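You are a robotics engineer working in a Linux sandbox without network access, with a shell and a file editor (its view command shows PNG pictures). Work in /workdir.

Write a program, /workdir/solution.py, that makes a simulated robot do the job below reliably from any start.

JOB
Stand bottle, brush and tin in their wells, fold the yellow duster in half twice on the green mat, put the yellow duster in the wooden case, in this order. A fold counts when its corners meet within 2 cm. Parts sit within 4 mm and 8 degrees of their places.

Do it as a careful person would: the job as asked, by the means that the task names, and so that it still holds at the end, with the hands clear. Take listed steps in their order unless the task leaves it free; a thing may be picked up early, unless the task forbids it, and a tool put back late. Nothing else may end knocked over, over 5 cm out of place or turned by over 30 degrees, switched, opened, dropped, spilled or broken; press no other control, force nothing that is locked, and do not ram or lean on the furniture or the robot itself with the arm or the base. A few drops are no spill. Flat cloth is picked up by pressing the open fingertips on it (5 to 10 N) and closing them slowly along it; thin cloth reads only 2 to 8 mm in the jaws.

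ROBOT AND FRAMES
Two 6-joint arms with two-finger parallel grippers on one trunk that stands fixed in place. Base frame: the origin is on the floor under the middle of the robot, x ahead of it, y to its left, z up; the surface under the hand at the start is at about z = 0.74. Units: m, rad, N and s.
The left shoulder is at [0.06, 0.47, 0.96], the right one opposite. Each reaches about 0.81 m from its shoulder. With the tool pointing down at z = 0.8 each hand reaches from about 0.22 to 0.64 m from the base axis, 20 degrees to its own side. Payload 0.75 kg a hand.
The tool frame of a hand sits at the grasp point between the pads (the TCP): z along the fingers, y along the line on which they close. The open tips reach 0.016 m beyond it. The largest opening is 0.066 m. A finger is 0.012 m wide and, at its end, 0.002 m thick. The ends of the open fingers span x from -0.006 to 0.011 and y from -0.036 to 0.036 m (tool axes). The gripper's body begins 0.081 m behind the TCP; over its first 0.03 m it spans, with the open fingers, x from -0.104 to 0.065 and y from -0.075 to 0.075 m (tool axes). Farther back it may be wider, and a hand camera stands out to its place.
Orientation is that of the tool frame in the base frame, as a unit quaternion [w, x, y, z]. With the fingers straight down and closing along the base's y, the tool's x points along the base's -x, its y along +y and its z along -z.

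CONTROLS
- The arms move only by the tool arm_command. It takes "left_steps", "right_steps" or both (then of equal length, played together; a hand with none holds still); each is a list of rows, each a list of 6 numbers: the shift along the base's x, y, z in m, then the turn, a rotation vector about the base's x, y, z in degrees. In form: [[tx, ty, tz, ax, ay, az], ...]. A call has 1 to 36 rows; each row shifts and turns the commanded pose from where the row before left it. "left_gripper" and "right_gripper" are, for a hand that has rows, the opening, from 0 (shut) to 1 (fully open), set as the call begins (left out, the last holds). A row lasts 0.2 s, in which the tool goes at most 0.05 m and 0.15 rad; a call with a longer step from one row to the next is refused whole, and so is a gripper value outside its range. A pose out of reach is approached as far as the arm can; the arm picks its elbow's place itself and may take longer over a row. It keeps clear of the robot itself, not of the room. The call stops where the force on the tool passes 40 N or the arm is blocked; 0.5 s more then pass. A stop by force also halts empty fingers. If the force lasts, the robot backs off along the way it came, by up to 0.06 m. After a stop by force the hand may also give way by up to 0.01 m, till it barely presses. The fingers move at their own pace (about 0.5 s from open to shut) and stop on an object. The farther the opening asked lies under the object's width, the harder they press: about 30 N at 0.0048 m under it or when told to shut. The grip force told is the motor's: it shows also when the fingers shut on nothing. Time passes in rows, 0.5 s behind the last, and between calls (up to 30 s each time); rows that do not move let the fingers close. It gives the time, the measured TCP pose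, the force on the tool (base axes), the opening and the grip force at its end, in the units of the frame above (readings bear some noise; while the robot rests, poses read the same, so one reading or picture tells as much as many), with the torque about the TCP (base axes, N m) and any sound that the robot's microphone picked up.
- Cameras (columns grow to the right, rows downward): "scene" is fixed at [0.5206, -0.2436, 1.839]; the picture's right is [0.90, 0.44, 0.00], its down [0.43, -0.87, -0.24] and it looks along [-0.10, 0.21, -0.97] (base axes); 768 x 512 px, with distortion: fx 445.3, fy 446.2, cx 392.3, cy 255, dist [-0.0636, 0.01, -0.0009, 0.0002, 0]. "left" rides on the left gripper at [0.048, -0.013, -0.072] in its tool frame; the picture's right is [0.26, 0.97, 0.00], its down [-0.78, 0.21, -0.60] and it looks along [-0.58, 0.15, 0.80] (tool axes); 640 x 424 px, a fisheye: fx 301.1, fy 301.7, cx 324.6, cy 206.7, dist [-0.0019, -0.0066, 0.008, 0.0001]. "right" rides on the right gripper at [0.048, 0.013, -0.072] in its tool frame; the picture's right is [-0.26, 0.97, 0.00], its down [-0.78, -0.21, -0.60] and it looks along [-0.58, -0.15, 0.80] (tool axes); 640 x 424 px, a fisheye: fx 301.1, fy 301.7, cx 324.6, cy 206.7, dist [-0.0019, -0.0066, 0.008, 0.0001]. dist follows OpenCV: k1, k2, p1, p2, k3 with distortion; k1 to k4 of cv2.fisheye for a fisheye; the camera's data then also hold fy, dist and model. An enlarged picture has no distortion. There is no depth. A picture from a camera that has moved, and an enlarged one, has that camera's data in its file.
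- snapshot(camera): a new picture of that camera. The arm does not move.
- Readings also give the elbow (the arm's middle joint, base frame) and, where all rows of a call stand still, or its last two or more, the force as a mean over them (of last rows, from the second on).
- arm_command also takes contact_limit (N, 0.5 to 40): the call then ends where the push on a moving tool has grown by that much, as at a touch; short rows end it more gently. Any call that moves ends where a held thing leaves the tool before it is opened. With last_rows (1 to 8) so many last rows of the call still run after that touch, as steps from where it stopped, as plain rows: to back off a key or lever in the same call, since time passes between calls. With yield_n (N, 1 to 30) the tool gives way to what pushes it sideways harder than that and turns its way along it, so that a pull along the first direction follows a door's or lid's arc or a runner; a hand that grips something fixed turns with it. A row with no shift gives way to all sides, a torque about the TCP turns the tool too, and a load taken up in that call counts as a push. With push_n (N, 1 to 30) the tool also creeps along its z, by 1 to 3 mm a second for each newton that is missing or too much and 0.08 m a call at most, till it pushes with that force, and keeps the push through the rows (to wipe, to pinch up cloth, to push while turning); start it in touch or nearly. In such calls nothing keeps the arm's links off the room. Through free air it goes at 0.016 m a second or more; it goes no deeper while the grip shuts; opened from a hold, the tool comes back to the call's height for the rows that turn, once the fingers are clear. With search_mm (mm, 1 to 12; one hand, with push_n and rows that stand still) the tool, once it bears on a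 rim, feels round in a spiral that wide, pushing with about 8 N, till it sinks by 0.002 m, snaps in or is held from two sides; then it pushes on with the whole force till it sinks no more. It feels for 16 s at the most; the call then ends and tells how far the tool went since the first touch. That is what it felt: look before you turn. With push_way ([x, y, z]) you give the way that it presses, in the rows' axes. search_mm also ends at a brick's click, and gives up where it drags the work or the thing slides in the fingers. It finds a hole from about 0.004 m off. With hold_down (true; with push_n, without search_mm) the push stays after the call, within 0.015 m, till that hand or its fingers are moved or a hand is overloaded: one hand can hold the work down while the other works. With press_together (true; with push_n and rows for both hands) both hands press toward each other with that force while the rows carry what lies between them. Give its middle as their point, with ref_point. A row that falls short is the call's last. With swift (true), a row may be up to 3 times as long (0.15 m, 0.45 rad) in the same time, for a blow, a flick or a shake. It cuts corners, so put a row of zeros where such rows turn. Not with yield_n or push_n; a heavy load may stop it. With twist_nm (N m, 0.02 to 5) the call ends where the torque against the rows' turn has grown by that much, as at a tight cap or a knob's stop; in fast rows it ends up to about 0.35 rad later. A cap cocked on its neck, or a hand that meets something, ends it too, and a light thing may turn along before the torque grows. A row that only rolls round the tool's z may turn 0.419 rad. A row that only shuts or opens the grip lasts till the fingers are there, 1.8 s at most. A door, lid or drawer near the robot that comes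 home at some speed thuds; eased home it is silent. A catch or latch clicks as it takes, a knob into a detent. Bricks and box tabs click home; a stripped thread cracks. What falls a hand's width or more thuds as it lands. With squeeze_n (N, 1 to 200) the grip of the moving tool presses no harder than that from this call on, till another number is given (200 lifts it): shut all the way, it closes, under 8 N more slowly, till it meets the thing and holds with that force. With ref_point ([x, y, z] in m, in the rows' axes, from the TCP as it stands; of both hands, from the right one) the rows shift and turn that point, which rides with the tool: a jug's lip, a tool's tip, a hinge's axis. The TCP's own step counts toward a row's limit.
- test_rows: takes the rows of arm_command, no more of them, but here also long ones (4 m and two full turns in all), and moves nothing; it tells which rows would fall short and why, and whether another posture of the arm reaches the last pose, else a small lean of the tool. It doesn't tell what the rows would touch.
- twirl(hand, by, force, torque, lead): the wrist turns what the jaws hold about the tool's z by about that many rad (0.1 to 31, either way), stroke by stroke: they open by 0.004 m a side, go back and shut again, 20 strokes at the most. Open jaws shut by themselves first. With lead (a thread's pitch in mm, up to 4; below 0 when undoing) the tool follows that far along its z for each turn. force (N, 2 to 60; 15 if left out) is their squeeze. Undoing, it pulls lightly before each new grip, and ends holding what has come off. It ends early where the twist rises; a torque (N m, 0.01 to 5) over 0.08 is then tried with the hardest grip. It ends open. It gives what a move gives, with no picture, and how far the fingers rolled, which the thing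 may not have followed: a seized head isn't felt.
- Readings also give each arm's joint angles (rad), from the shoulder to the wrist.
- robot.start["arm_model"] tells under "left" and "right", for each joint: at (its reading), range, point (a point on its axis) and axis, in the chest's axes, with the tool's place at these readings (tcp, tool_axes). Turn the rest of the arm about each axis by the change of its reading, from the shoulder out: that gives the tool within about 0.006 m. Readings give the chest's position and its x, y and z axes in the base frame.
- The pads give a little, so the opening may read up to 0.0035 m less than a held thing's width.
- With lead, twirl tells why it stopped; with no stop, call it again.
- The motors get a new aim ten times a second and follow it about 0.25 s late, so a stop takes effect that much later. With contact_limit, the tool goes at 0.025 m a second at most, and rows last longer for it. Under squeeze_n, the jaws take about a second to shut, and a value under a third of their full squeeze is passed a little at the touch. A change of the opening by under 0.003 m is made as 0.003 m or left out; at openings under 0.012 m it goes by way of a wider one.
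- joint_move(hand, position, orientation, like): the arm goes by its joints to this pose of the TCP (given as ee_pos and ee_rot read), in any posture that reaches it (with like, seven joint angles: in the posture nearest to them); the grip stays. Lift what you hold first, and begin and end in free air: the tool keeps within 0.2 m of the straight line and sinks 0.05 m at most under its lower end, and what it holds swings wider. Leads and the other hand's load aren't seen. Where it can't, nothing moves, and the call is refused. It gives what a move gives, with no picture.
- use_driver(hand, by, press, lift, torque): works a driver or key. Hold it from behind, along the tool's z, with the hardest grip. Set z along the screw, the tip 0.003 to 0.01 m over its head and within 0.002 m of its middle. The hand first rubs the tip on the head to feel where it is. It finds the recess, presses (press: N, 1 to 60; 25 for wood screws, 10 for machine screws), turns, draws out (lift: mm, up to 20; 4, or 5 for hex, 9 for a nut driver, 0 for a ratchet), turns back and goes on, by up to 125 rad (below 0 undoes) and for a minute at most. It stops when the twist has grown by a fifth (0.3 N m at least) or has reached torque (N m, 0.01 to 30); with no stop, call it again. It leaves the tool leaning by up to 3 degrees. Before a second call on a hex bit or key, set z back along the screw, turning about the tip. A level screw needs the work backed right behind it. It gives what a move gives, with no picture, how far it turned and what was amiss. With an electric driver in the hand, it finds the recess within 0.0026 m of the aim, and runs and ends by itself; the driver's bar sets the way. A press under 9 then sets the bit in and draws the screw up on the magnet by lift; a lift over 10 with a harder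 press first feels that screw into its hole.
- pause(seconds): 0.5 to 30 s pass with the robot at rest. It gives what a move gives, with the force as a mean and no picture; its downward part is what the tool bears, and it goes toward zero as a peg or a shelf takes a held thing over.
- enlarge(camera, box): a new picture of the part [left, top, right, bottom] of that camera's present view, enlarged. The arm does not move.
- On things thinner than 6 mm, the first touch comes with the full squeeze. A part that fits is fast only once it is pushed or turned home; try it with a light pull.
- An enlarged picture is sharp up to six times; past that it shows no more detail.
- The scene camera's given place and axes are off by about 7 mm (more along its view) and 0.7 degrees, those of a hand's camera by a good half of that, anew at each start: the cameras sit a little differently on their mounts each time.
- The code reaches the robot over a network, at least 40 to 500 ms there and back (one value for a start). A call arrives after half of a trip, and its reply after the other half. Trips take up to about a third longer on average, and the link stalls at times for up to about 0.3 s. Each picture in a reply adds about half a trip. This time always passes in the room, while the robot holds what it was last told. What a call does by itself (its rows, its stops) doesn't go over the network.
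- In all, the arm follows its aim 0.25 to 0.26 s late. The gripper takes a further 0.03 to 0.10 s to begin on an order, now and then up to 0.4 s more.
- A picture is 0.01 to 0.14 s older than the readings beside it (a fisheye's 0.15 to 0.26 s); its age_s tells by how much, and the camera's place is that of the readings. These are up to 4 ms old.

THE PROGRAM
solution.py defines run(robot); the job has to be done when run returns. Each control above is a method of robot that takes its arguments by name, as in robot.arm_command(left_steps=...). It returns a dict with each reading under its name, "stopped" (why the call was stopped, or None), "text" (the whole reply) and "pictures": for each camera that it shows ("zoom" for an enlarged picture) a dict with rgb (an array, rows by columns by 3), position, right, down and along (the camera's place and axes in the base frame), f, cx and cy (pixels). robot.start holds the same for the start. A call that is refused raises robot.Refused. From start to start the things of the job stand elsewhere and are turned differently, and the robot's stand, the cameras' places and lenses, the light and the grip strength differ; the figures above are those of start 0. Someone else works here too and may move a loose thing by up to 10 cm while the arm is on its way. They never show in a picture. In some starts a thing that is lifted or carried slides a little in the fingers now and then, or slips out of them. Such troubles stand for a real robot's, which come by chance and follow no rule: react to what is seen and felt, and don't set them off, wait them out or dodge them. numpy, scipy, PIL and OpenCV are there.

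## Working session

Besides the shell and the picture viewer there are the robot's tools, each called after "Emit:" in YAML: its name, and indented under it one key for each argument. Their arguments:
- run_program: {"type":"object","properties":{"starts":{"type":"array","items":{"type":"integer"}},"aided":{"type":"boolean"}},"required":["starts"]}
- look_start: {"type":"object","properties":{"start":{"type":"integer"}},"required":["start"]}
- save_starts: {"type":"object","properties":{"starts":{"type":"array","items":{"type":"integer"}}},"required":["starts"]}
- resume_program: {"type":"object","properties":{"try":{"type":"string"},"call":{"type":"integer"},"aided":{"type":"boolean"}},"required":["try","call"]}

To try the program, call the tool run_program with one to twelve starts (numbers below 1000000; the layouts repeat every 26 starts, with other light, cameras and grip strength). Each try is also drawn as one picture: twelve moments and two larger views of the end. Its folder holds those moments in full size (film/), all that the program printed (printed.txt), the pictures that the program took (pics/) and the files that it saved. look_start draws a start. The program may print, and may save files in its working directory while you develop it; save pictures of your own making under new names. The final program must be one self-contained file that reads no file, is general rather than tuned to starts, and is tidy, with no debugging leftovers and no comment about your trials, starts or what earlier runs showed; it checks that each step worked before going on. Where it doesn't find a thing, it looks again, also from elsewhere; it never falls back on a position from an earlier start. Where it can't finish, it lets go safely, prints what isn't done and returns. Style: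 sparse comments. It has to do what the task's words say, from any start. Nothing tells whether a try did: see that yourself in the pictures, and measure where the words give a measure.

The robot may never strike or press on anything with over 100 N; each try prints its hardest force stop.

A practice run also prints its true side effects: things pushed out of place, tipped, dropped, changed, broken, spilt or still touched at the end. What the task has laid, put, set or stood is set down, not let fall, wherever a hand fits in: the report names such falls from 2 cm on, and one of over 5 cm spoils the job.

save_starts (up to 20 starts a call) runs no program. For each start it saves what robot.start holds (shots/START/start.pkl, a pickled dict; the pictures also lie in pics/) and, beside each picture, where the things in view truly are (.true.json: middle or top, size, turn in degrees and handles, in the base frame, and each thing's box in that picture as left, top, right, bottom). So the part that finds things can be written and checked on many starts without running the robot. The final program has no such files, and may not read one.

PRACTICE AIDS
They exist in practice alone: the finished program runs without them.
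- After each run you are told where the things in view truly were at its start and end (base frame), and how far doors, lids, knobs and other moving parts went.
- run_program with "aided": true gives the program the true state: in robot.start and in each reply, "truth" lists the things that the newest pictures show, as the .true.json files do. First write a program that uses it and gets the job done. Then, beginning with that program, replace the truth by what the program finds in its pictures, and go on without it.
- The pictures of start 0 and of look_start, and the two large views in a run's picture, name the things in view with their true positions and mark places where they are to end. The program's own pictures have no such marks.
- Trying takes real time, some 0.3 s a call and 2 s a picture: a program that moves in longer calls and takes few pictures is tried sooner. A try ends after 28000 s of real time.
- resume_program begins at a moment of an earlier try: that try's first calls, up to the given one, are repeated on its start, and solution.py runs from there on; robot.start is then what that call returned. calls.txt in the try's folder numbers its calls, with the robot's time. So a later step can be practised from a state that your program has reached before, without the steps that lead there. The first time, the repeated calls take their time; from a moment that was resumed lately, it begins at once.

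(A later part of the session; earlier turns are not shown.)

```bash
cd /workdir; ls; wc -l src/*.py; cat mk.sh; cat tail.py; cat p2.py
```

```text
__pycache__
base.py
cache
cache.sh
crop.py
dev.py
e27.py
e28.py
e29.py
film.py
kin.py
layouts.pkl
lg.py
lib0.py
mk.sh
mont.py
old
p1.py
p2.py
pics
r1.py
runs
shots
show.py
solution.py
sp.py
src
start0
t1.py
t10.py
t2.py
t3.py
t4.py
t5.py
t6.py
t7.py
t8.py
t9.py
tail.py
v
zm.sh
  175 src/a_geom.py
  240 src/b_arm.py
  268 src/c_fit.py
  155 src/d_survey.py
  140 src/e_parts.py
  229 src/f_cloth.py
  331 src/g_wells.py
 1538 total
#!/bin/bash
cd /workdir; cat src/[a-y]_*.py dev.py "$@" tail.py > solution.py; python3 -m py_compile solution.py

_run=run
def run(robot):
    import traceback
    try: _run(robot)
    except Exception as e: print('EXC',repr(e),[(f.name,f.lineno) for f in traceback.extract_tb(e.__traceback__)[-3:]])
def run(robot):
    rig,case=surveyed(robot); b=Bench(rig,case); b.see_case(); b.locate(b.parts)
    goal=b.working_place(); print('work',mm(goal.p)[:2])
    def retry(f,p):
        for _ in range(3):
            try: return f()
            except Slipped as e:
                print('SLIPPED',check(b,p)); b.arm.grip(.066,2); b.rise(); b.locate([p])
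    for p in b.in_the_way(goal): retry(lambda:b.put_aside(p,b.free_spot(p,goal)),p)
    b.slide(goal)
    for p in b.parts: retry(lambda:b.insert(p),p)
    rig.park()
```

```bash
cd /workdir; cat src/a_geom.py src/b_arm.py
```

```text
import cv2
import numpy as np
from scipy.optimize import least_squares
from scipy.spatial.transform import Rotation

TABLE = 0.74
UP = np.array([0.0, 0.0, 1.0])
SHOULDER = {"left": np.array([0.06, 0.47, 0.96]), "right": np.array([0.06, -0.47, 0.96])}
UPPER_ARM, ELBOW_KINK = np.hypot(0.3, 0.06), np.arctan2(0.06, 0.3)
FOREARM, HAND = 0.3, 0.1997


class Trouble(Exception):
    """A step that could not be done."""


# ---------------------------------------------------------------- geometry

def unit(v):
    return v / (np.linalg.norm(v, axis=-1, keepdims=True) + 1e-12)


def norm(v):
    return np.linalg.norm(v, axis=-1)


def rot(v):
    return cv2.Rodrigues(np.asarray(v, float))[0]


def rotvec(R):
    return Rotation.from_matrix(R).as_rotvec()


def rot_y(a):
    c, s = np.cos(a), np.sin(a)
    return np.array([[c, 0, s], [0, 1, 0], [-s, 0, c]])


def rot_z(a):
    c, s = np.cos(a), np.sin(a)
    return np.array([[c, -s, 0], [s, c, 0], [0, 0, 1]])


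def wrap(a, period=2 * np.pi):
    return (a + period / 2) % period - period / 2


def heading(v):
    return np.arctan2(v[1], v[0])


def flat(a):
    return np.array([np.cos(a), np.sin(a), 0.0])


def at_height(p, z):
    return np.array([p[0], p[1], z])


class Pose:
    def __init__(self, p=(0, 0, 0), R=np.eye(3)):
        self.p, self.R = np.array(p, float), np.array(R, float)

    def __matmul__(self, other):
        if isinstance(other, Pose):
            return Pose(self.p + self.R @ other.p, self.R @ other.R)
        return np.asarray(other, float) @ self.R.T + self.p

    def __add__(self, shift):
        return Pose(self.p + shift, self.R)

    def __sub__(self, shift):
        return Pose(self.p - shift, self.R)

    def inv(self):
        return Pose(-self.R.T @ self.p, self.R.T)

    def nudged(self, x):
        return Pose(self.p + x[:3], rot(x[3:6]) @ self.R)

    def gap(self, other):
        return np.r_[other.p - self.p, rotvec(other.R @ self.R.T)]

    def toward(self, other, t):
        return self.nudged(self.gap(other) * t)

    @property
    def yaw(self):
        return heading(self.R[:, 0])

    @property
    def lean(self):
        return np.arccos(np.clip(self.R[2, 2], -1, 1))


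def tool_axes(yaw, tilt=0.0):
    """Fingers closing level and across the heading yaw, leaning toward it by tilt."""
    return rot_z(yaw) @ rot_y(-tilt) @ np.diag([-1.0, 1.0, -1.0])


def forward(side, q):
    R = rot_z(q[0])
    p = SHOULDER[side] + R @ rot_y(q[1]) @ [0.06, 0, 0.3]
    R = R @ rot_y(q[1] + q[2])
    p = p + R[:, 2] * FOREARM
    R = R @ rot_z(q[3]) @ rot_y(q[4]) @ rot_z(q[5])
    return Pose(p + R[:, 2] * HAND, R)


def inverse(side, pose):
    """Joint angles for a pose; out of reach, those of the stretched arm."""
    w = pose.p - pose.R[:, 2] * HAND - SHOULDER[side]
    waist, r = heading(w), np.hypot(w[0], w[1])
    bend = np.arccos(np.clip((w @ w - UPPER_ARM ** 2 - FOREARM ** 2) / (2 * UPPER_ARM * FOREARM), -1, 1))
    lift = np.arctan2(r, w[2]) - np.arctan2(FOREARM * np.sin(bend), UPPER_ARM + FOREARM * np.cos(bend))
    M = (rot_z(waist) @ rot_y(lift + bend)).T @ pose.R
    return np.array([waist, lift - ELBOW_KINK, bend + ELBOW_KINK, np.arctan2(M[1, 2], M[0, 2]),
                     np.arccos(np.clip(M[2, 2], -1, 1)), np.arctan2(M[2, 1], -M[2, 0])])


class Picture:
    def __init__(self, data):
        self.rgb = np.asarray(data["rgb"])
        u, _, v = np.linalg.svd(np.array([data["right"], data["down"], data["along"]], float).T)
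        self.told = self.pose = Pose(data["position"], u @ v)
        self.focal = np.array([data["f"], data.get("fy", data["f"])], float)
        self.middle = np.array([data["cx"], data["cy"]], float)
        self.model = data.get("model")
        self.dist = np.array(data.get("dist", np.zeros(5)), float)
        self.size = np.array(self.rgb.shape[1::-1])
        self.hidden = np.zeros(self.rgb.shape[:2], np.uint8)

    def project(self, points, pose=None):
        pose = pose or self.pose
        c = (np.asarray(points, float) - pose.p) @ pose.R
        xy, z = c[..., :2], c[..., 2:]
        if self.model == "fisheye":
            r = norm(xy)[..., None] + 1e-12
            t = np.arctan2(r, z)
            xy = xy / r * t * (1 + np.polyval(np.r_[self.dist[3::-1], 0], t * t))
        else:
            xy = xy / np.maximum(z, 1e-3)
            if self.dist.any():
                k1, k2, p1, p2, k3 = self.dist
                r2 = (xy ** 2).sum(-1, keepdims=True)
                skew = 2 * xy * (xy @ [p2, p1])[..., None] + r2 * [p2, p1]
                xy = xy * (1 + np.polyval([k3, k2, k1, 0], np.minimum(r2, 1.5))) + skew
        return xy * self.focal + self.middle

    def rays(self, pixels):
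        pixels = np.asarray(pixels, float)
        q = ((pixels - self.middle) / self.focal).reshape(-1, 1, 2)
        if self.model == "fisheye":
            q = cv2.fisheye.undistortPoints(q, np.eye(3), self.dist[:4])
        elif self.dist.any():
            q = cv2.undistortPoints(q, np.eye(3), self.dist)
        d = np.c_[q.reshape(-1, 2), np.ones(len(q))] @ self.pose.R.T
        return unit(d).reshape(pixels.shape[:-1] + (3,))

    def on_plane(self, pixels, z):
        d = self.rays(pixels)
        return self.pose.p + d * (z - self.pose.p[2]) / np.minimum(d[..., 2:], -1e-3)

    def holds(self, pixels, margin=0):
        inside = ((pixels >= margin) & (pixels <= self.size - 1 - margin)).all(-1)
        if self.model == "fisheye":
            inside &= norm(pixels - self.middle) < 315 - margin
        return inside

    def box(self, points, margin=0):
        uv = self.project(points)
        low = np.clip(uv.min(0) - margin, 0, self.size - 24)
        high = np.clip(uv.max(0) + margin, low + 24, self.size)
        return [int(v) for v in np.r_[low, high]]


# ---------------------------------------------------------------- arms

JOINT_PLAY = np.array([0.5, 0.5, 1.0, 2.0, 2.0, 3.0]) / 1e3
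FULL_OPEN = 0.066


def friction_leads(q):
    """How far the command has to lead joints that turn back, and joints that turn ahead."""
    wrist = UPPER_ARM * np.sin(q[1] + ELBOW_KINK) + FOREARM * np.sin(q[1] + q[2])
    hand = HAND * (np.sin(q[1] + q[2]) * np.cos(q[4]) + np.cos(q[1] + q[2]) * np.sin(q[4]) * np.cos(q[3]))
    return np.array([[-2.0, -3 - 74 * wrist - 23 * hand, -14.0, -3.0, -3.5, -3.5],
                     [1.5, 9 - 26 * wrist - 25 * hand, -1.0, 3.0, 3.5, 3.0]]) / 1e3


def slack(q):
    """How far a posture is from the stretched arm, the straight wrist and the joints' ends (rad)."""
    return min(q[2] - 0.45, 2.95 - q[2], q[4] - 0.28, 2.15 - q[4], 2.9 - abs(q[3]), 2.9 - abs(q[5]), 1.25 - q[1])


def tip_offset(R, width=0.0):
    """From the TCP to the middle of the fingertips, at the height of their lowest corner."""
    tips = np.array([[x, y * width / 2, 0.016] for x in (-0.0015, 0.0085) for y in (-1, 1)]) @ R.T
    return at_height(tips.mean(0), tips[:, 2].min())


def on_tips(point, R, width=0.0):
    return Pose(point - tip_offset(R, width), R)


class Arm:
    """One arm. Poses and joint angles are the true ones: the readings corrected by the surveyed offsets."""

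    def __init__(self, rig, side):
        self.rig, self.side = rig, side
        self.sign = 1 if side == "left" else -1
        self.offsets, self.mount_error = np.zeros(6), np.zeros(6)
        self.mount = self.read.inv() @ Picture(rig.state["pictures"][side]).told
        self.way, self.learned = np.zeros(6), np.zeros((2, 6))
        self.command, self.q = self.read, self.joints

    def reading(self, name):
        return self.rig.state[f"{self.side}_{name}"]

    @property
    def read(self):
        w, x, y, z = self.reading("ee_rot")
        return Pose(self.reading("ee_pos"), Rotation.from_quat([x, y, z, w]).as_matrix())

    @property
    def joints(self):
        return inverse(self.side, self.read) + self.offsets

    @property
    def pose(self):
        return forward(self.side, self.joints)

    @property
    def aim(self):
        return forward(self.side, self.q)

    @property
    def width(self):
        return self.reading("grip_width")

    @property
    def tip(self):
        pose = self.pose
        return pose.p + tip_offset(pose.R, self.width)

    @property
    def camera(self):
        return self.mount.nudged(self.mount_error)

    def rebase(self, learn=True):
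        """Take up the path from where the arm has got to; a free arm also shows its friction."""
        self.q = self.joints
        lead = inverse(self.side, self.command) + self.offsets - self.q
        back, ahead = friction_leads(self.q) + self.learned
        way = 2 * (lead - back) / np.maximum(ahead - back, 1e-3) - 1
        if learn:
            way = np.where(np.abs(self.way) == 1, self.way * 2, way)
            self.learned += [(way < -1) * (lead - back), (way > 1) * (lead - ahead)]
            wider, most = self.learned[1] - self.learned[0], 0.4 * np.diff(friction_leads(self.q), axis=0)[0]
            excess = wider - np.clip(wider, -most, most)
            self.learned += [excess * (way >= 0), -excess * (way < 0)]
        self.way = np.clip(way, -1, 1)

    def resync(self):
        self.command = self.read
        self.learned[:] = 0
        self.rebase(learn=False)

    def commands(self, path):
        out = []
        for q in path:
            self.way = np.clip(self.way + (q - self.q) / JOINT_PLAY, -1, 1)
            self.q = q
            back, ahead = friction_leads(q) + self.learned
            out.append(forward(self.side, q - self.offsets + back + (ahead - back) * (self.way + 1) / 2))
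        return out

    def reach(self, point, R, width=0.0, quiet=False):
        """A pose with the fingertips at the point, leaning away from R only as far as the reach demands."""
        axis = np.cross(UP, flat(heading(SHOULDER[self.side] - point)))
        best, most = None, -np.inf
        for lean in sorted(np.arange(-0.4, 0.85, 0.025), key=abs):
            pose = on_tips(point, rot(axis * lean) @ R, width)
            room = slack(inverse(self.side, pose))
            if room > 0.12:
                return pose
            if room > most:
                best, most = pose, room
        quiet or print('out of reach', self.side, point, most)  #dev
        return best

    def swing(self, pose, step=0.04):
        """Joint path straight through joint space."""
        goal = inverse(self.side, pose)
        fine = [forward(self.side, q) for q in np.linspace(self.q, goal, 9)]
        gaps = np.array([a.gap(b) for a, b in zip(fine, fine[1:])])
        n = int(8 * max(norm(gaps[:, :3]).max() / step, norm(gaps[:, 3:]).max() / min(0.13, 4 * step))) + 1
        return list(np.linspace(self.q, goal, n + 1)[1:])

    def follow(self, poses, step=0.04, **options):
        return self.rig.move({self: poses}, step, **options)

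    def grip(self, width, rows=1, **options):
        return self.rig.play({self: [self.q] * rows}, grips={self: width}, **options)

    def look(self):
        pic = Picture(self.rig.robot.snapshot(camera=self.side)["pictures"][self.side])
        pic.q = inverse(self.side, pic.told @ self.mount.inv())
        pic.tool = forward(self.side, pic.q + self.offsets)
        pic.pose = pic.tool @ self.camera
        pic.hidden = finger_mask(pic, self.width)
        return pic


class Rig:
    def __init__(self, robot):
        self.robot, self.state = robot, robot.start
        self.left, self.right = self.arms = Arm(self, "left"), Arm(self, "right")
        self.overview = Picture(robot.start["pictures"]["scene"])

    def send(self, rows, grips=None, **options):
        """Run rows of [shift, turn]; returns why they were stopped, or None."""
        options.update({arm.side + "_gripper": float(np.clip(w / FULL_OPEN, 0, 1)) for arm, w in (grips or {}).items()})
        steps = {arm.side + "_steps": [[round(float(v), 7) for v in np.r_[g[:3], np.degrees(g[3:])]] for g in gaps]
                 for arm, gaps in rows.items()}
        for i in range(0, len(next(iter(rows.values()))), 36):
            self.state = self.robot.arm_command(**{name: r[i:i + 36] for name, r in steps.items()}, **options)
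            if self.state["stopped"]:
                print('STOP', self.state["stopped"][11:90])  #dev
                for arm in rows:
                    arm.resync()
                return self.state["stopped"]
        return None

    def play(self, paths, rest=0, holding=False, **options):
        """Run joint paths side by side. Unless something is held, go on where a thing leaves the fingers."""
        n = max(len(path) for path in paths.values()) + rest
        paths = {arm: path + path[-1:] * (n - len(path)) for arm, path in paths.items()}
        for _ in range(3):
            rows = {arm: [] for arm in paths}
            for poses in zip(*[arm.commands(path) for arm, path in paths.items()]):
                gaps = [arm.command.gap(pose) for arm, pose in zip(paths, poses)]
                parts = int(max(max(norm(g[:3]) / 0.049, norm(g[3:]) / 0.147) for g in gaps)) + 1
                for arm, pose, gap in zip(paths, poses, gaps):
                    rows[arm] += [gap / parts] * parts
                    arm.command = pose
            stop = self.send(rows, **options)
            if not stop or holding or "left the tool" not in stop:
                break
            done = sum(norm(np.array(path) - arm.q) for arm, path in paths.items()).argmin()
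            paths = {arm: path[done:] for arm, path in paths.items()}
        return stop

    def move(self, routes, step=0.03, free=True, **options):
        """Straight lines through the poses, the arms keeping in step."""
        if free:
            for arm in routes:
                arm.rebase()
        paths, last = {arm: [] for arm in routes}, [arm.aim for arm in routes]
        for poses in zip(*routes.values()):
            gaps = [a.gap(b) for a, b in zip(last, poses)]
            n = int(max(max(norm(g[:3]) / step, norm(g[3:]) / 0.1) for g in gaps)) + 1
            for arm, start, gap in zip(routes, last, gaps):
                paths[arm] += [inverse(arm.side, start.nudged(gap * (i + 1) / n)) for i in range(n)]
            last = poses
        return self.play(paths, **options)

    def nudge(self, gaps, n=2, rest=1, **options):
        """Shift and turn the commands as they stand, keeping the press of arms that are in touch."""
        gaps = {arm: np.r_[gap, np.zeros(6 - len(gap))] for arm, gap in gaps.items()}
        n = max(n, int(max(max(norm(g[:3]) / 0.04, norm(g[3:]) / 0.12) for g in gaps.values())) + 1)
        for arm, gap in gaps.items():
            arm.command, arm.q = arm.command.nudged(gap), inverse(arm.side, arm.aim.nudged(gap))
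        return self.send({arm: [gap / n] * n + [0 * gap] * rest for arm, gap in gaps.items()}, **options)

    def settle(self, goals, within=0.002, tries=2, **options):
        for _ in range(tries):
            if max(norm(arm.pose.p - pose.p) for arm, pose in goals.items()) > within:
                self.move({arm: [pose] for arm, pose in goals.items()}, 0.008, **options)

    def land(self, goals, depth, grips=None):
        """Set the fingertips down at the goals and press by aiming that much deeper."""
        self.move({arm: [pose + UP * 0.035, pose + UP * 0.014] for arm, pose in goals.items()}, grips=grips)
        self.move({arm: [pose + UP * 0.012, pose + UP * 0.004] for arm, pose in goals.items()}, 0.004)
        for arm in goals:
            arm.rebase()
        self.nudge({arm: arm.pose.gap(pose - UP * depth) for arm, pose in goals.items()}, 3, 2)

    def lift(self, arms, height, **options):
        for arm in arms:
            arm.q = arm.joints
        self.move({arm: [arm.aim + UP * 0.004, arm.aim + UP * 0.012] for arm in arms}, 0.006, False, **options)
        return self.move({arm: [arm.aim + UP * (height - 0.012)] for arm in arms}, 0.02, False, **options)

    def travel(self, goals, step=0.04, **options):
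        for arm in goals:
            arm.rebase()
        return self.play({arm: arm.swing(pose, step) for arm, pose in goals.items()}, **options)

    def aside(self, *arms):
        return self.travel({a: Pose([0.3, a.sign * 0.5, 0.98], tool_axes(-a.sign * 0.3)) for a in arms or self.arms})

    def park(self, *arms, **options):
        return self.travel({a: Pose([0.24, a.sign * 0.66, 1.0], tool_axes(a.sign * 0.3)) for a in arms or self.arms},
                           **options)

    def look(self, points=None):
        """A picture from the scene camera, enlarged on the points if there are any."""
        if points is None:
            pic = Picture(self.robot.snapshot(camera="scene")["pictures"]["scene"])
        else:
            pic = Picture(self.robot.enlarge(camera="scene", box=self.overview.box(points, 3))["pictures"]["zoom"])
        pic.pose = self.overview.pose
        return pic
```

```bash
cd /workdir; cat src/c_fit.py src/d_survey.py
```

```text
# ---------------------------------------------------------------- fitting shapes to pictures

def tones(rgb):
    """Log red/green, log green/blue and log brightness."""
    v = np.log(np.asarray(rgb, np.float32) + 6)
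    return np.stack([v[..., 0] - v[..., 1], v[..., 1] - v[..., 2], v.mean(-1)], -1)


def sample(image, pixels):
    uv = np.asarray(pixels, np.float32)
    grid = uv.reshape(len(uv), -1, 2)
    out = cv2.remap(image, grid[..., 0], grid[..., 1], cv2.INTER_LINEAR, borderMode=cv2.BORDER_REPLICATE)
    return out.reshape(uv.shape[:-1] + image.shape[2:])


class Edges:
    """Points on a shape's edges, with their direction, a way into the shape and the tone step to expect."""

    def __init__(self):
        self.parts = []

    def add(self, points, along, inward, step, keep=True):
        rows = np.hstack([np.broadcast_to(v, points.shape) for v in (points, along, inward, step)])
        self.parts.append(rows[np.broadcast_to(keep, len(rows))])

    def table(self):
        return np.vstack(self.parts).reshape(-1, 4, 3).transpose(1, 0, 2)


class Fit:
    def __init__(self, pose, info, share, count, error):
        self.pose, self.info, self.share, self.count, self.error = pose, info, share, count, error


def seen_edges(pic, shape, pose, hidden):
    points, along, inward, step = shape(pose.inv() @ pic.pose.p).table()
    uv = pic.project(pose @ points)
    t = unit(pic.project(pose @ (points + 1e-4 * along)) - uv)
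    n = t[:, ::-1] * [-1, 1]
    n *= np.sign(((pic.project(pose @ (points + 1e-4 * inward)) - uv) * n).sum(1))[:, None]
    keep = pic.holds(uv, 4) & ((pose @ points - pic.pose.p) @ pic.pose.R[:, 2] > 0.01)
    if hidden is not None:
        keep &= sample(hidden, uv) == 0
    return points[keep], uv[keep], n[keep], step[keep]


def pixel_slopes(pic, pose, points, uv, spread):
    return np.stack([pic.project(pose.nudged(s * 1e-3) @ points) - uv for s in spread.T], -1) * 1e3


def search_shape(pic, shape, pose, spread, hidden):
    """Cross-entropy search, coarse to fine, for the pose whose edges show the expected contrast."""
    rng = np.random.default_rng(0)
    k = spread.shape[1]
    mean, cov = np.zeros(k), np.eye(k)
    for _ in range(7):
        at = pose.nudged(spread @ mean)
        points, uv, n, step = seen_edges(pic, shape, at, hidden)
        if len(points) < 12:
            break
        few = slice(None, None, len(points) // 160 + 1)
        points, uv, n, step = points[few], uv[few], n[few], step[few]
        slopes = pixel_slopes(pic, at, points, uv, spread)
        tries = rng.multivariate_normal(np.zeros(k), cov, 900)
        moves = np.einsum("ijk,mk->mij", slopes, tries)
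        scale = np.clip(0.5 * np.sqrt(((moves * n).sum(-1) ** 2).mean()), 1.5, 12)
        image = tones(cv2.GaussianBlur(pic.rgb, (0, 0), scale / 2))
        contrast = sample(image, uv + moves + scale * n) - sample(image, uv + moves - scale * n)
        score = np.clip((contrast * step).sum(-1), -0.3, 1).mean(1) - 0.002 * ((tries + mean) ** 2).sum(1)
        best = tries[np.argsort(-score)[:40]]
        mean, cov = mean + best.mean(0), 0.8 * np.cov(best.T).reshape(k, k) + 0.12 * cov
    return mean


def match_edges(image, uv, n, step, reach):
    """Offset along each normal of the nearest edge with the expected tone step; NaN where there is none."""
    s = np.arange(-reach - 2, reach + 2.25, 0.5)
    line = uv[:, None] + s[:, None] * n[:, None]
    side = n[:, None, ::-1] * [-1, 1]
    rgb = sum(sample(image, line + d * side) for d in (-1.5, -0.5, 0.5, 1.5)) / 4
    tone = (tones(rgb) * step[:, None]).sum(-1)
    contrast = tone[:, 8:] - tone[:, :-8]
    slope = norm(rgb[:, 6:-2] - rgb[:, 2:-6])
    s = s[4:-4]
    peak = (slope[:, 1:-1] >= slope[:, :-2]) & (slope[:, 1:-1] > slope[:, 2:]) & (contrast[:, 1:-1] > 0.35)
    worth = np.minimum(contrast, 1.5) * np.sqrt(slope) * np.exp(-0.7 * (s / reach) ** 2)
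    i, rows = np.where(peak, worth[:, 1:-1], -1).argmax(1) + 1, np.arange(len(uv))
    a, b, c = slope[rows, i - 1], slope[rows, i], slope[rows, i + 1]
    return np.where(peak.any(1), s[i] + 0.25 * (c - a) / np.maximum(2 * b - a - c, 1e-6), np.nan)


def fit_shape(pic, shape, pose, spread, hidden=None, search=True):
    """Fit a shape to a picture. The columns of spread are the likely shifts and turns of its pose."""
    spread = np.diag(spread) if np.ndim(spread) == 1 else spread
    spread = spread[:, norm(spread.T) > 0]
    u = search_shape(pic, shape, pose, spread, hidden) if search else np.zeros(spread.shape[1])
    image = cv2.GaussianBlur(pic.rgb.astype(np.float32), (0, 0), 0.7)
    for reach in (6, 4, 3, 2.5):
        at = pose.nudged(spread @ u)
        points, uv, n, step = seen_edges(pic, shape, at, hidden)
        offset = match_edges(image, uv, n, step, reach) if len(points) else np.zeros(0)
        found = np.isfinite(offset)
        if found.sum() < 8:
            return Fit(pose, np.zeros((6, 6)), 0.0, 0, np.inf)
        full = np.einsum("ijk,ij->ik", pixel_slopes(pic, at, points, uv, np.eye(6) * 0.01), n)[found] * 100
        slopes, offset, du = full @ spread, offset[found], np.zeros(len(u))
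        for width in np.array([1, 0.6, 0.4, 0.3]) * reach:
            weight = 0.25 / (1 + ((offset - slopes @ du) / width) ** 2) ** 2
            normal = slopes.T @ (slopes * weight[:, None]) + np.eye(len(u))
            du = np.linalg.solve(normal, slopes.T @ (weight * offset) - u)
        u = u + du
    left = np.abs(offset - slopes @ du)
    good = left < 1.5
    return Fit(pose.nudged(spread @ u), full.T @ (full * weight[:, None]), good.sum() / len(points),
               int(good.sum()), np.sqrt(np.mean(np.minimum(left, 1.5) ** 2)))


def sway(pic, pose, shift, turn):
    """The spread of a shape's seeming pose that comes from an uncertain camera."""
    spread = np.diag([shift] * 3 + [turn] * 3)
    spread[:3, 3:] = turn * np.cross(np.eye(3), pose.p - pic.pose.p).T
    return spread


# ---------------------------------------------------------------- shapes of the case and the parts

CASE_HALF, CASE_HIGH, WALL, FLOOR = np.array([0.13, 0.105]), 0.028, 0.006, 0.005
INSERT_X, INSERT_TOP = 0.0672, 0.019
WELL_X = 0.097
WELL_Y = {"bottle": 0.0735, "brush": 0.0019, "tin": -0.0716}
PLAY = 0.0013
BOTTLE_R, TIN_R = 0.016, 0.02
BRUSH_HALF = np.array([0.04, 0.015])

WOOD_ON_MAT = np.array([3.0, 0, 0])
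FOAM_ON_WOOD = np.array([-3.0, -2.5, -0.4])
LIGHTER = np.array([0, 0, 4.0])


def ring(radius, z, n=40):
    a = np.arange(n) * 2 * np.pi / n
    out = np.c_[np.cos(a), np.sin(a), 0 * a]
    return out * radius + UP * z, np.cross(UP, out), out


def rectangle(half, z, gap=0.004, trim=0.003):
    rows = []
    for k in range(4):
        out, along = flat(k * np.pi / 2), flat((k + 1) * np.pi / 2)
        length = half[1 - k % 2] - trim
        for s in np.linspace(-length, length, int(2 * length / gap) + 1):
            rows.append([out * half[k % 2] + along * s + UP * z, along, out])
    return np.array(rows).transpose(1, 0, 2)


def grazing(eye, points, along, out, radius):
    """The outline of a rounded edge whose axis runs through the points."""
    n = unit(np.cross(along, points - eye))
    n *= np.sign((n * out).sum(1))[:, None]
    return points + radius * n, n


RIM = rectangle(CASE_HALF - WALL / 2, CASE_HIGH - WALL / 2, 0.003, 0.008)
FOOT = rectangle(CASE_HALF - WALL / 2, WALL / 2, 0.004, 0.008)
INSERT_HALF = np.array([(CASE_HALF[0] - WALL - INSERT_X) / 2, CASE_HALF[1] - WALL])
INSERT = rectangle(INSERT_HALF, INSERT_TOP, 0.002)
WELL_RIMS = {"bottle": ring(BOTTLE_R + PLAY, INSERT_TOP, 56), "tin": ring(TIN_R + PLAY, INSERT_TOP, 64),
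             "brush": rectangle(BRUSH_HALF[::-1] + PLAY, INSERT_TOP, 0.002)}


def facing(eye, points, out):
    return (unit(eye - points) * out).sum(1)


def case_shape(eye, filled=()):
    edges = Edges()
    points, along, out = RIM
    outline, n = grazing(eye, points, along, out, WALL / 2)
    edges.add(outline, along, -n, WOOD_ON_MAT, facing(eye, outline, out) < -0.02)
    points, along, out = FOOT
    edges.add(grazing(eye, points, along, -UP, WALL / 2)[0], along, UP, WOOD_ON_MAT, facing(eye, points, out) > 0.1)

    def at_level(points, z):
        return points + (eye - points) * ((z - points[:, 2]) / (eye[2] - points[:, 2]))[:, None]

    def over_rim(points):
        return (np.abs(at_level(points, CASE_HIGH - 0.001)[:, :2]) < CASE_HALF - WALL + 1e-4).all(1)

    points, along, out = INSERT
    points = points + [INSERT_X + INSERT_HALF[0], 0, 0]
    front = (out[:, 0] < -0.5) & (facing(eye, points, out) > 0)
    edges.add(points, along, -out, FOAM_ON_WOOD, ~front & over_rim(points))
    edges.add(points, along, -out, LIGHTER, front & (facing(eye, points, out) > 0.2) & over_rim(points))
    points = points - UP * (INSERT_TOP - FLOOR)
    edges.add(points, along, UP, FOAM_ON_WOOD, front & over_rim(points))

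    for name, (points, along, out) in WELL_RIMS.items():
        if name in filled:
            continue
        middle = np.array([WELL_X, WELL_Y[name], 0])

        def within(p):
            if name == "brush":
                return (np.abs(p - middle)[:, :2] < BRUSH_HALF[::-1] + PLAY).all(1)
            return norm((p - middle)[:, :2]) < norm(points[0, :2])

        top = points + middle
        low = top - UP * (INSERT_TOP - FLOOR)
        on_floor = within(at_level(top, FLOOR))
        edges.add(top, along, out, FOAM_ON_WOOD, on_floor & over_rim(top))
        edges.add(top, along, out, LIGHTER, ~on_floor & (np.abs(facing(eye, top, out)) > 0.2) & over_rim(top))
        edges.add(low, along, out, FOAM_ON_WOOD, within(at_level(low, INSERT_TOP)) & over_rim(low))
    return edges


BLUE, RED, PALE_WOOD = np.array([-1.0, -1.0, 0]), np.array([1.6, -0.4, 0]), np.array([0.8, 3.0, 0.7])
LABEL, SHOULDER_Z, NECK_R, CAP_R, CAP_Z = (0.0175, 0.0535), 0.057, 0.0085, 0.0096, (0.0695, 0.084)
LID_R, BRUSH_ROUND = 0.018, 0.003


def bottle_shape(eye):
    edges = Edges()

    def past_cap(points):
        line = points[:, None] + unit(eye - points)[:, None] * np.linspace(0.002, 0.05, 17)[:, None]
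        return ~((norm(line[..., :2]) < CAP_R + 0.001) & (line[..., 2] > CAP_Z[0]) & (line[..., 2] < CAP_Z[1])).any(1)

    for z, inward in ((0.002, UP), (LABEL[0], -UP), (LABEL[1], UP)):
        points, along, out = ring(BOTTLE_R + 0.0002, z, 56)
        edges.add(points, along, inward, BLUE, facing(eye, points, out) > 0.03)
    points, along, out = ring(BOTTLE_R, SHOULDER_Z, 56)
    slope = np.array([SHOULDER_Z - CAP_Z[0], NECK_R - BOTTLE_R])
    seen = (facing(eye, points, out) < 0) & (facing(eye, points, -slope[0] * out - slope[1] * UP) > 0)
    edges.add(points, along, -out, BLUE, seen & past_cap(points))
    points, along, out = ring(CAP_R, CAP_Z[0], 40)
    edges.add(points, along, -UP, BLUE, facing(eye, points, out) > 0.03)
    points, along, out = ring(CAP_R, CAP_Z[1], 40)
    behind = points + (points - eye) * (CAP_Z[1] - SHOULDER_Z) / max(eye[2] - CAP_Z[1], 1e-3)
    edges.add(points, along, out, BLUE, (facing(eye, points, out) < 0) & (norm(behind[:, :2]) < BOTTLE_R - 0.001))
    return edges


def tin_shape(eye):
    edges = Edges()
    points, along, out = ring(LID_R, 0.034, 72)
    edges.add(points, along, -out, RED, eye[2] > 0.034)
    return edges


def glaring_tin_shape(eye):
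    edges = Edges()
    points, along, out = ring(TIN_R - 0.0006, 0.0335, 72)
    edges.add(points, along, -out, [0, -1.0, 1.5], eye[2] > 0.034)
    return edges


def brush_shape(eye):
    edges = Edges()
    middle, half = UP * 0.019, np.r_[BRUSH_HALF - [0.0006, 0.0003], 0.019] - BRUSH_ROUND
    for k in range(3):
        along, u, v = np.roll(np.eye(3), -k, 0)
        for a, b in ((u, v), (u, -v), (-u, v), (-u, -v)):
            points = middle + (a + b) * half + along * np.linspace(-half[k], half[k], int(half[k] / 0.001))[:, None]
            outline, n = grazing(eye, points, along, a + b, BRUSH_ROUND)
            edges.add(outline, along, -n, PALE_WOOD, (n @ a > 0) & (n @ b > 0))
    return edges


# ---------------------------------------------------------------- finding the case, and surveying the robot on it

def corners_of(middle, half):
    signs = np.array([[a, b, c] for a in (-1, 1) for b in (-1, 1) for c in (-1, 1)])
    return np.asarray(middle, float) + signs * half


class TopView:
    """A picture redrawn on a level plane; rows run along x, columns along y."""

    def __init__(self, pic, low, high, z, cell):
        self.low, self.z, self.cell = np.array(low[:2], float), z, cell
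        x, y = np.meshgrid(np.arange(low[0], high[0], cell), np.arange(low[1], high[1], cell), indexing="ij")
        self.points = np.stack([x, y, 0 * x + z], -1)
        self.pixels = pic.project(self.points)
        self.seen = pic.holds(self.pixels) & ((self.points - pic.pose.p) @ pic.pose.R[:, 2] > 0)
        self.rgb = sample(pic.rgb, self.pixels)

    def point(self, column, row):
        return np.r_[self.low + self.cell * np.array([row, column]), self.z]


def case_guesses(pic):
    view = TopView(pic, [0.1, -0.5], [0.9, 0.6], TABLE + INSERT_TOP, 0.004)
    red, warm, _ = tones(cv2.GaussianBlur(view.rgb, (0, 0), 0.7)).transpose(2, 0, 1)
    green = np.clip((0.1 - red) / 0.12, 0, 1)
    wood = np.clip((red + warm - 0.42) / 0.2, 0, 1) * np.clip((red - 0.15) / 0.1, 0, 1)
    foam = (1 - green) * np.clip((0.62 - red - warm) / 0.15, 0, 1)
    x, y = np.mgrid[-46:47, -46:47] * view.cell
    found = []
    for yaw in np.radians(np.arange(0, 360, 10)):
        u, v = x * np.cos(yaw) + y * np.sin(yaw), y * np.cos(yaw) - x * np.sin(yaw)
        out = np.maximum(np.abs(u) - CASE_HALF[0], np.abs(v) - CASE_HALF[1])
        holes = (np.abs(u - WELL_X) < 0.019) & (np.abs(v) < 0.092)
        zones = [(green, (out > 0.005) & (out < 0.02)), (wood, (out < -0.008) & (u < INSERT_X - 0.006)),
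                 (foam, (out < -WALL) & (u > INSERT_X) & ~holes)]
        score = sum(cv2.filter2D(m * view.seen, -1, (z / z.sum()).astype(np.float32), borderType=0) for m, z in zones)
        _, best, _, at = cv2.minMaxLoc(score)
        found.append((best, Pose(at_height(view.point(*at), TABLE), rot_z(yaw))))
    return [pose for _, pose in sorted(found, key=lambda f: -f[0])[:4]]


def level_spread(shift, turn):
    return np.array([shift, shift, 0, 0, 0, turn])


def finger_shape(eye):
    edges = Edges()
    lines = [([5.9, 28.1, 3], [-11.5, 32.9, -45], 22, [1, 0, 0]), ([14, 30.7, 3], [19.7, 42.7, -25], 22, [-1, 0, 0]),
             ([5.9, 28.1, 3], [14, 28.1, 3], 8, [0, 0, -1])]
    for mirror in ([1e-3, 1e-3, 1e-3], [1e-3, -1e-3, 1e-3]):
        for a, b, n, inward in lines:
            points = np.linspace(a, b, n + 2)[1:-1] * mirror
            edges.add(points, unit(points[1] - points[0]), inward, -0.6 * LIGHTER)
    return edges


def finger_mask(pic, width, grow=0.002):
    """Where the fingers hide the view of their hand's camera."""
    mask = np.zeros(pic.rgb.shape[:2], np.uint8)
    blade = np.array([[-1.5, 0, 16], [8.5, 0, 16], [8.5, 2, 16], [-17, 0, -58], [-17, 25, -58], [19, 0, -40],
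                      [19, 22, -40]]) / 1e3
    root = corners_of([0.009, 0.015, -0.053], [0.026, 0.012, 0.008])
    for mirror in ([1, 1, 1], [1, -1, 1]):
        for part in (blade, root):
            points = (part + [0, width / 2, 0]) * mirror
            points = (points[:, None] + corners_of([0, 0, 0], grow)).reshape(-1, 3)
            hull = cv2.convexHull(np.clip(pic.project(pic.tool @ points), -3e3, 3e3).astype(np.int32))
            cv2.fillConvexPoly(mask, hull, 255)
    return mask


class Survey:
    """Joint offsets, camera mounts and the case's place, adjusted together to all sights of the case."""

    SPREAD = np.r_[([0.015, 0.008, 0.008, 0.04, 0.02, 0.03] + [0.003] * 3 + [0.005] * 3) * 2,
                   [0.005] * 3, [0.008] * 3, 0.05, 0.05, 0.2]

    def __init__(self, rig, case):
        self.rig, self.first, self.case = rig, case, case
        self.sights, self.u = [], np.zeros(len(self.SPREAD))

    def add(self, pic, fit, arm=None, fingers=False):
        axes = np.kron(np.eye(2), pic.pose.R)
        doubt = np.linalg.inv(axes.T @ fit.info @ axes + np.eye(6)) + np.diag([0.0005] * 3 + [0.001] * 3) ** 2
        weights = np.linalg.cholesky(np.linalg.inv(doubt)).T
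        self.sights.append((arm, arm and pic.q, fingers, pic.pose.inv() @ fit.pose, weights))

    def unpack(self, u):
        x = u * self.SPREAD
        return ({arm: x[12 * i:12 * i + 12] for i, arm in enumerate(self.rig.arms)},
                self.rig.overview.told.nudged(x[24:30]), self.first.nudged(np.r_[x[30:32], 0, 0, 0, x[32]]))

    def misfit(self, u):
        errors, overview, case = self.unpack(u)
        out = [u]
        for arm, q, fingers, seen, weights in self.sights:
            camera = arm.mount.nudged(errors[arm][6:]) if arm else overview
            if arm and not fingers:
                camera = forward(arm.side, q + errors[arm][:6]) @ camera
            out.append(weights @ seen.gap(camera.inv() @ (Pose() if fingers else case)))
        return np.concatenate(out)

    def solve(self):
        self.u = least_squares(self.misfit, self.u, loss="soft_l1", f_scale=2.5, max_nfev=12).x
        errors, self.rig.overview.pose, self.case = self.unpack(self.u)
        for arm, x in errors.items():
            arm.q = arm.q + x[:6] - arm.offsets
            arm.offsets, arm.mount_error = x[:6], x[6:]

    def views(self, arm, count=5):
        """Reachable poses, as unlike as can be, from which the hand sees the case."""
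        rng = np.random.default_rng(0)
        options = []
        for _ in range(700):
            axes = tool_axes(rng.uniform(-1.7, 1.7), rng.uniform(-0.15, 0.5)) @ rot_z(rng.uniform(-0.3, 0.3))
            sight = axes @ arm.mount.R @ unit(np.array([0, -0.33, 1]))
            eye = self.case @ [0.02, 0, 0] + rng.uniform(-0.04, 0.04, 3) * [1, 1, 0]
            eye = eye + sight * rng.uniform(0.21, 0.3) / min(sight[2], -0.1)
            pose = Pose(eye - axes @ arm.mount.p, axes)
            q = inverse(arm.side, pose)
            if slack(q) > 0.1 and pose.p[2] > TABLE + 0.14 and pose.p[0] > 0.27 and sight[2] < -0.55:
                options.append(q)
        options, chosen = np.array(options), []
        while len(options) and len(chosen) < count:
            others = np.array(chosen or [options.mean(0)])
            chosen.append(options[norm(options[:, None] - others).min(1).argmax()])
        return [forward(arm.side, q) for q in sorted(chosen, key=lambda q: q[5])]

    def run(self):
        pic = self.rig.look(self.case @ corners_of([0, 0, 0.015], [0.15, 0.12, 0.015]))
        fit = fit_shape(pic, case_shape, self.case, sway(pic, self.case, 0.005, 0.008))
        if fit.share > 0.4:
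            self.add(pic, fit)
        for arm in self.rig.arms[::-1]:
            for pose in self.views(arm):
                self.rig.travel({arm: pose}, rest=1)
                pic = arm.look()
                fit = fit_shape(pic, case_shape, self.case, sway(pic, self.case, 0.008, 0.045), pic.hidden)
                if fit.share > 0.55 and fit.count > 150:
                    self.add(pic, fit, arm)
                fit = fit_shape(pic, finger_shape, pic.tool, sway(pic, pic.tool, 0.003, 0.004))
                if fit.share > 0.8:
                    self.add(pic, fit, arm, fingers=True)
            self.solve()
            self.rig.park(arm)


def find_case(rig):
    pic = rig.look()
    fits = [fit_shape(pic, case_shape, pose, level_spread(0.008, 0.08)) for pose in case_guesses(pic)]
    best = max(fits, key=lambda fit: fit.share)
    return best.pose if best.share > 0.4 else None
```

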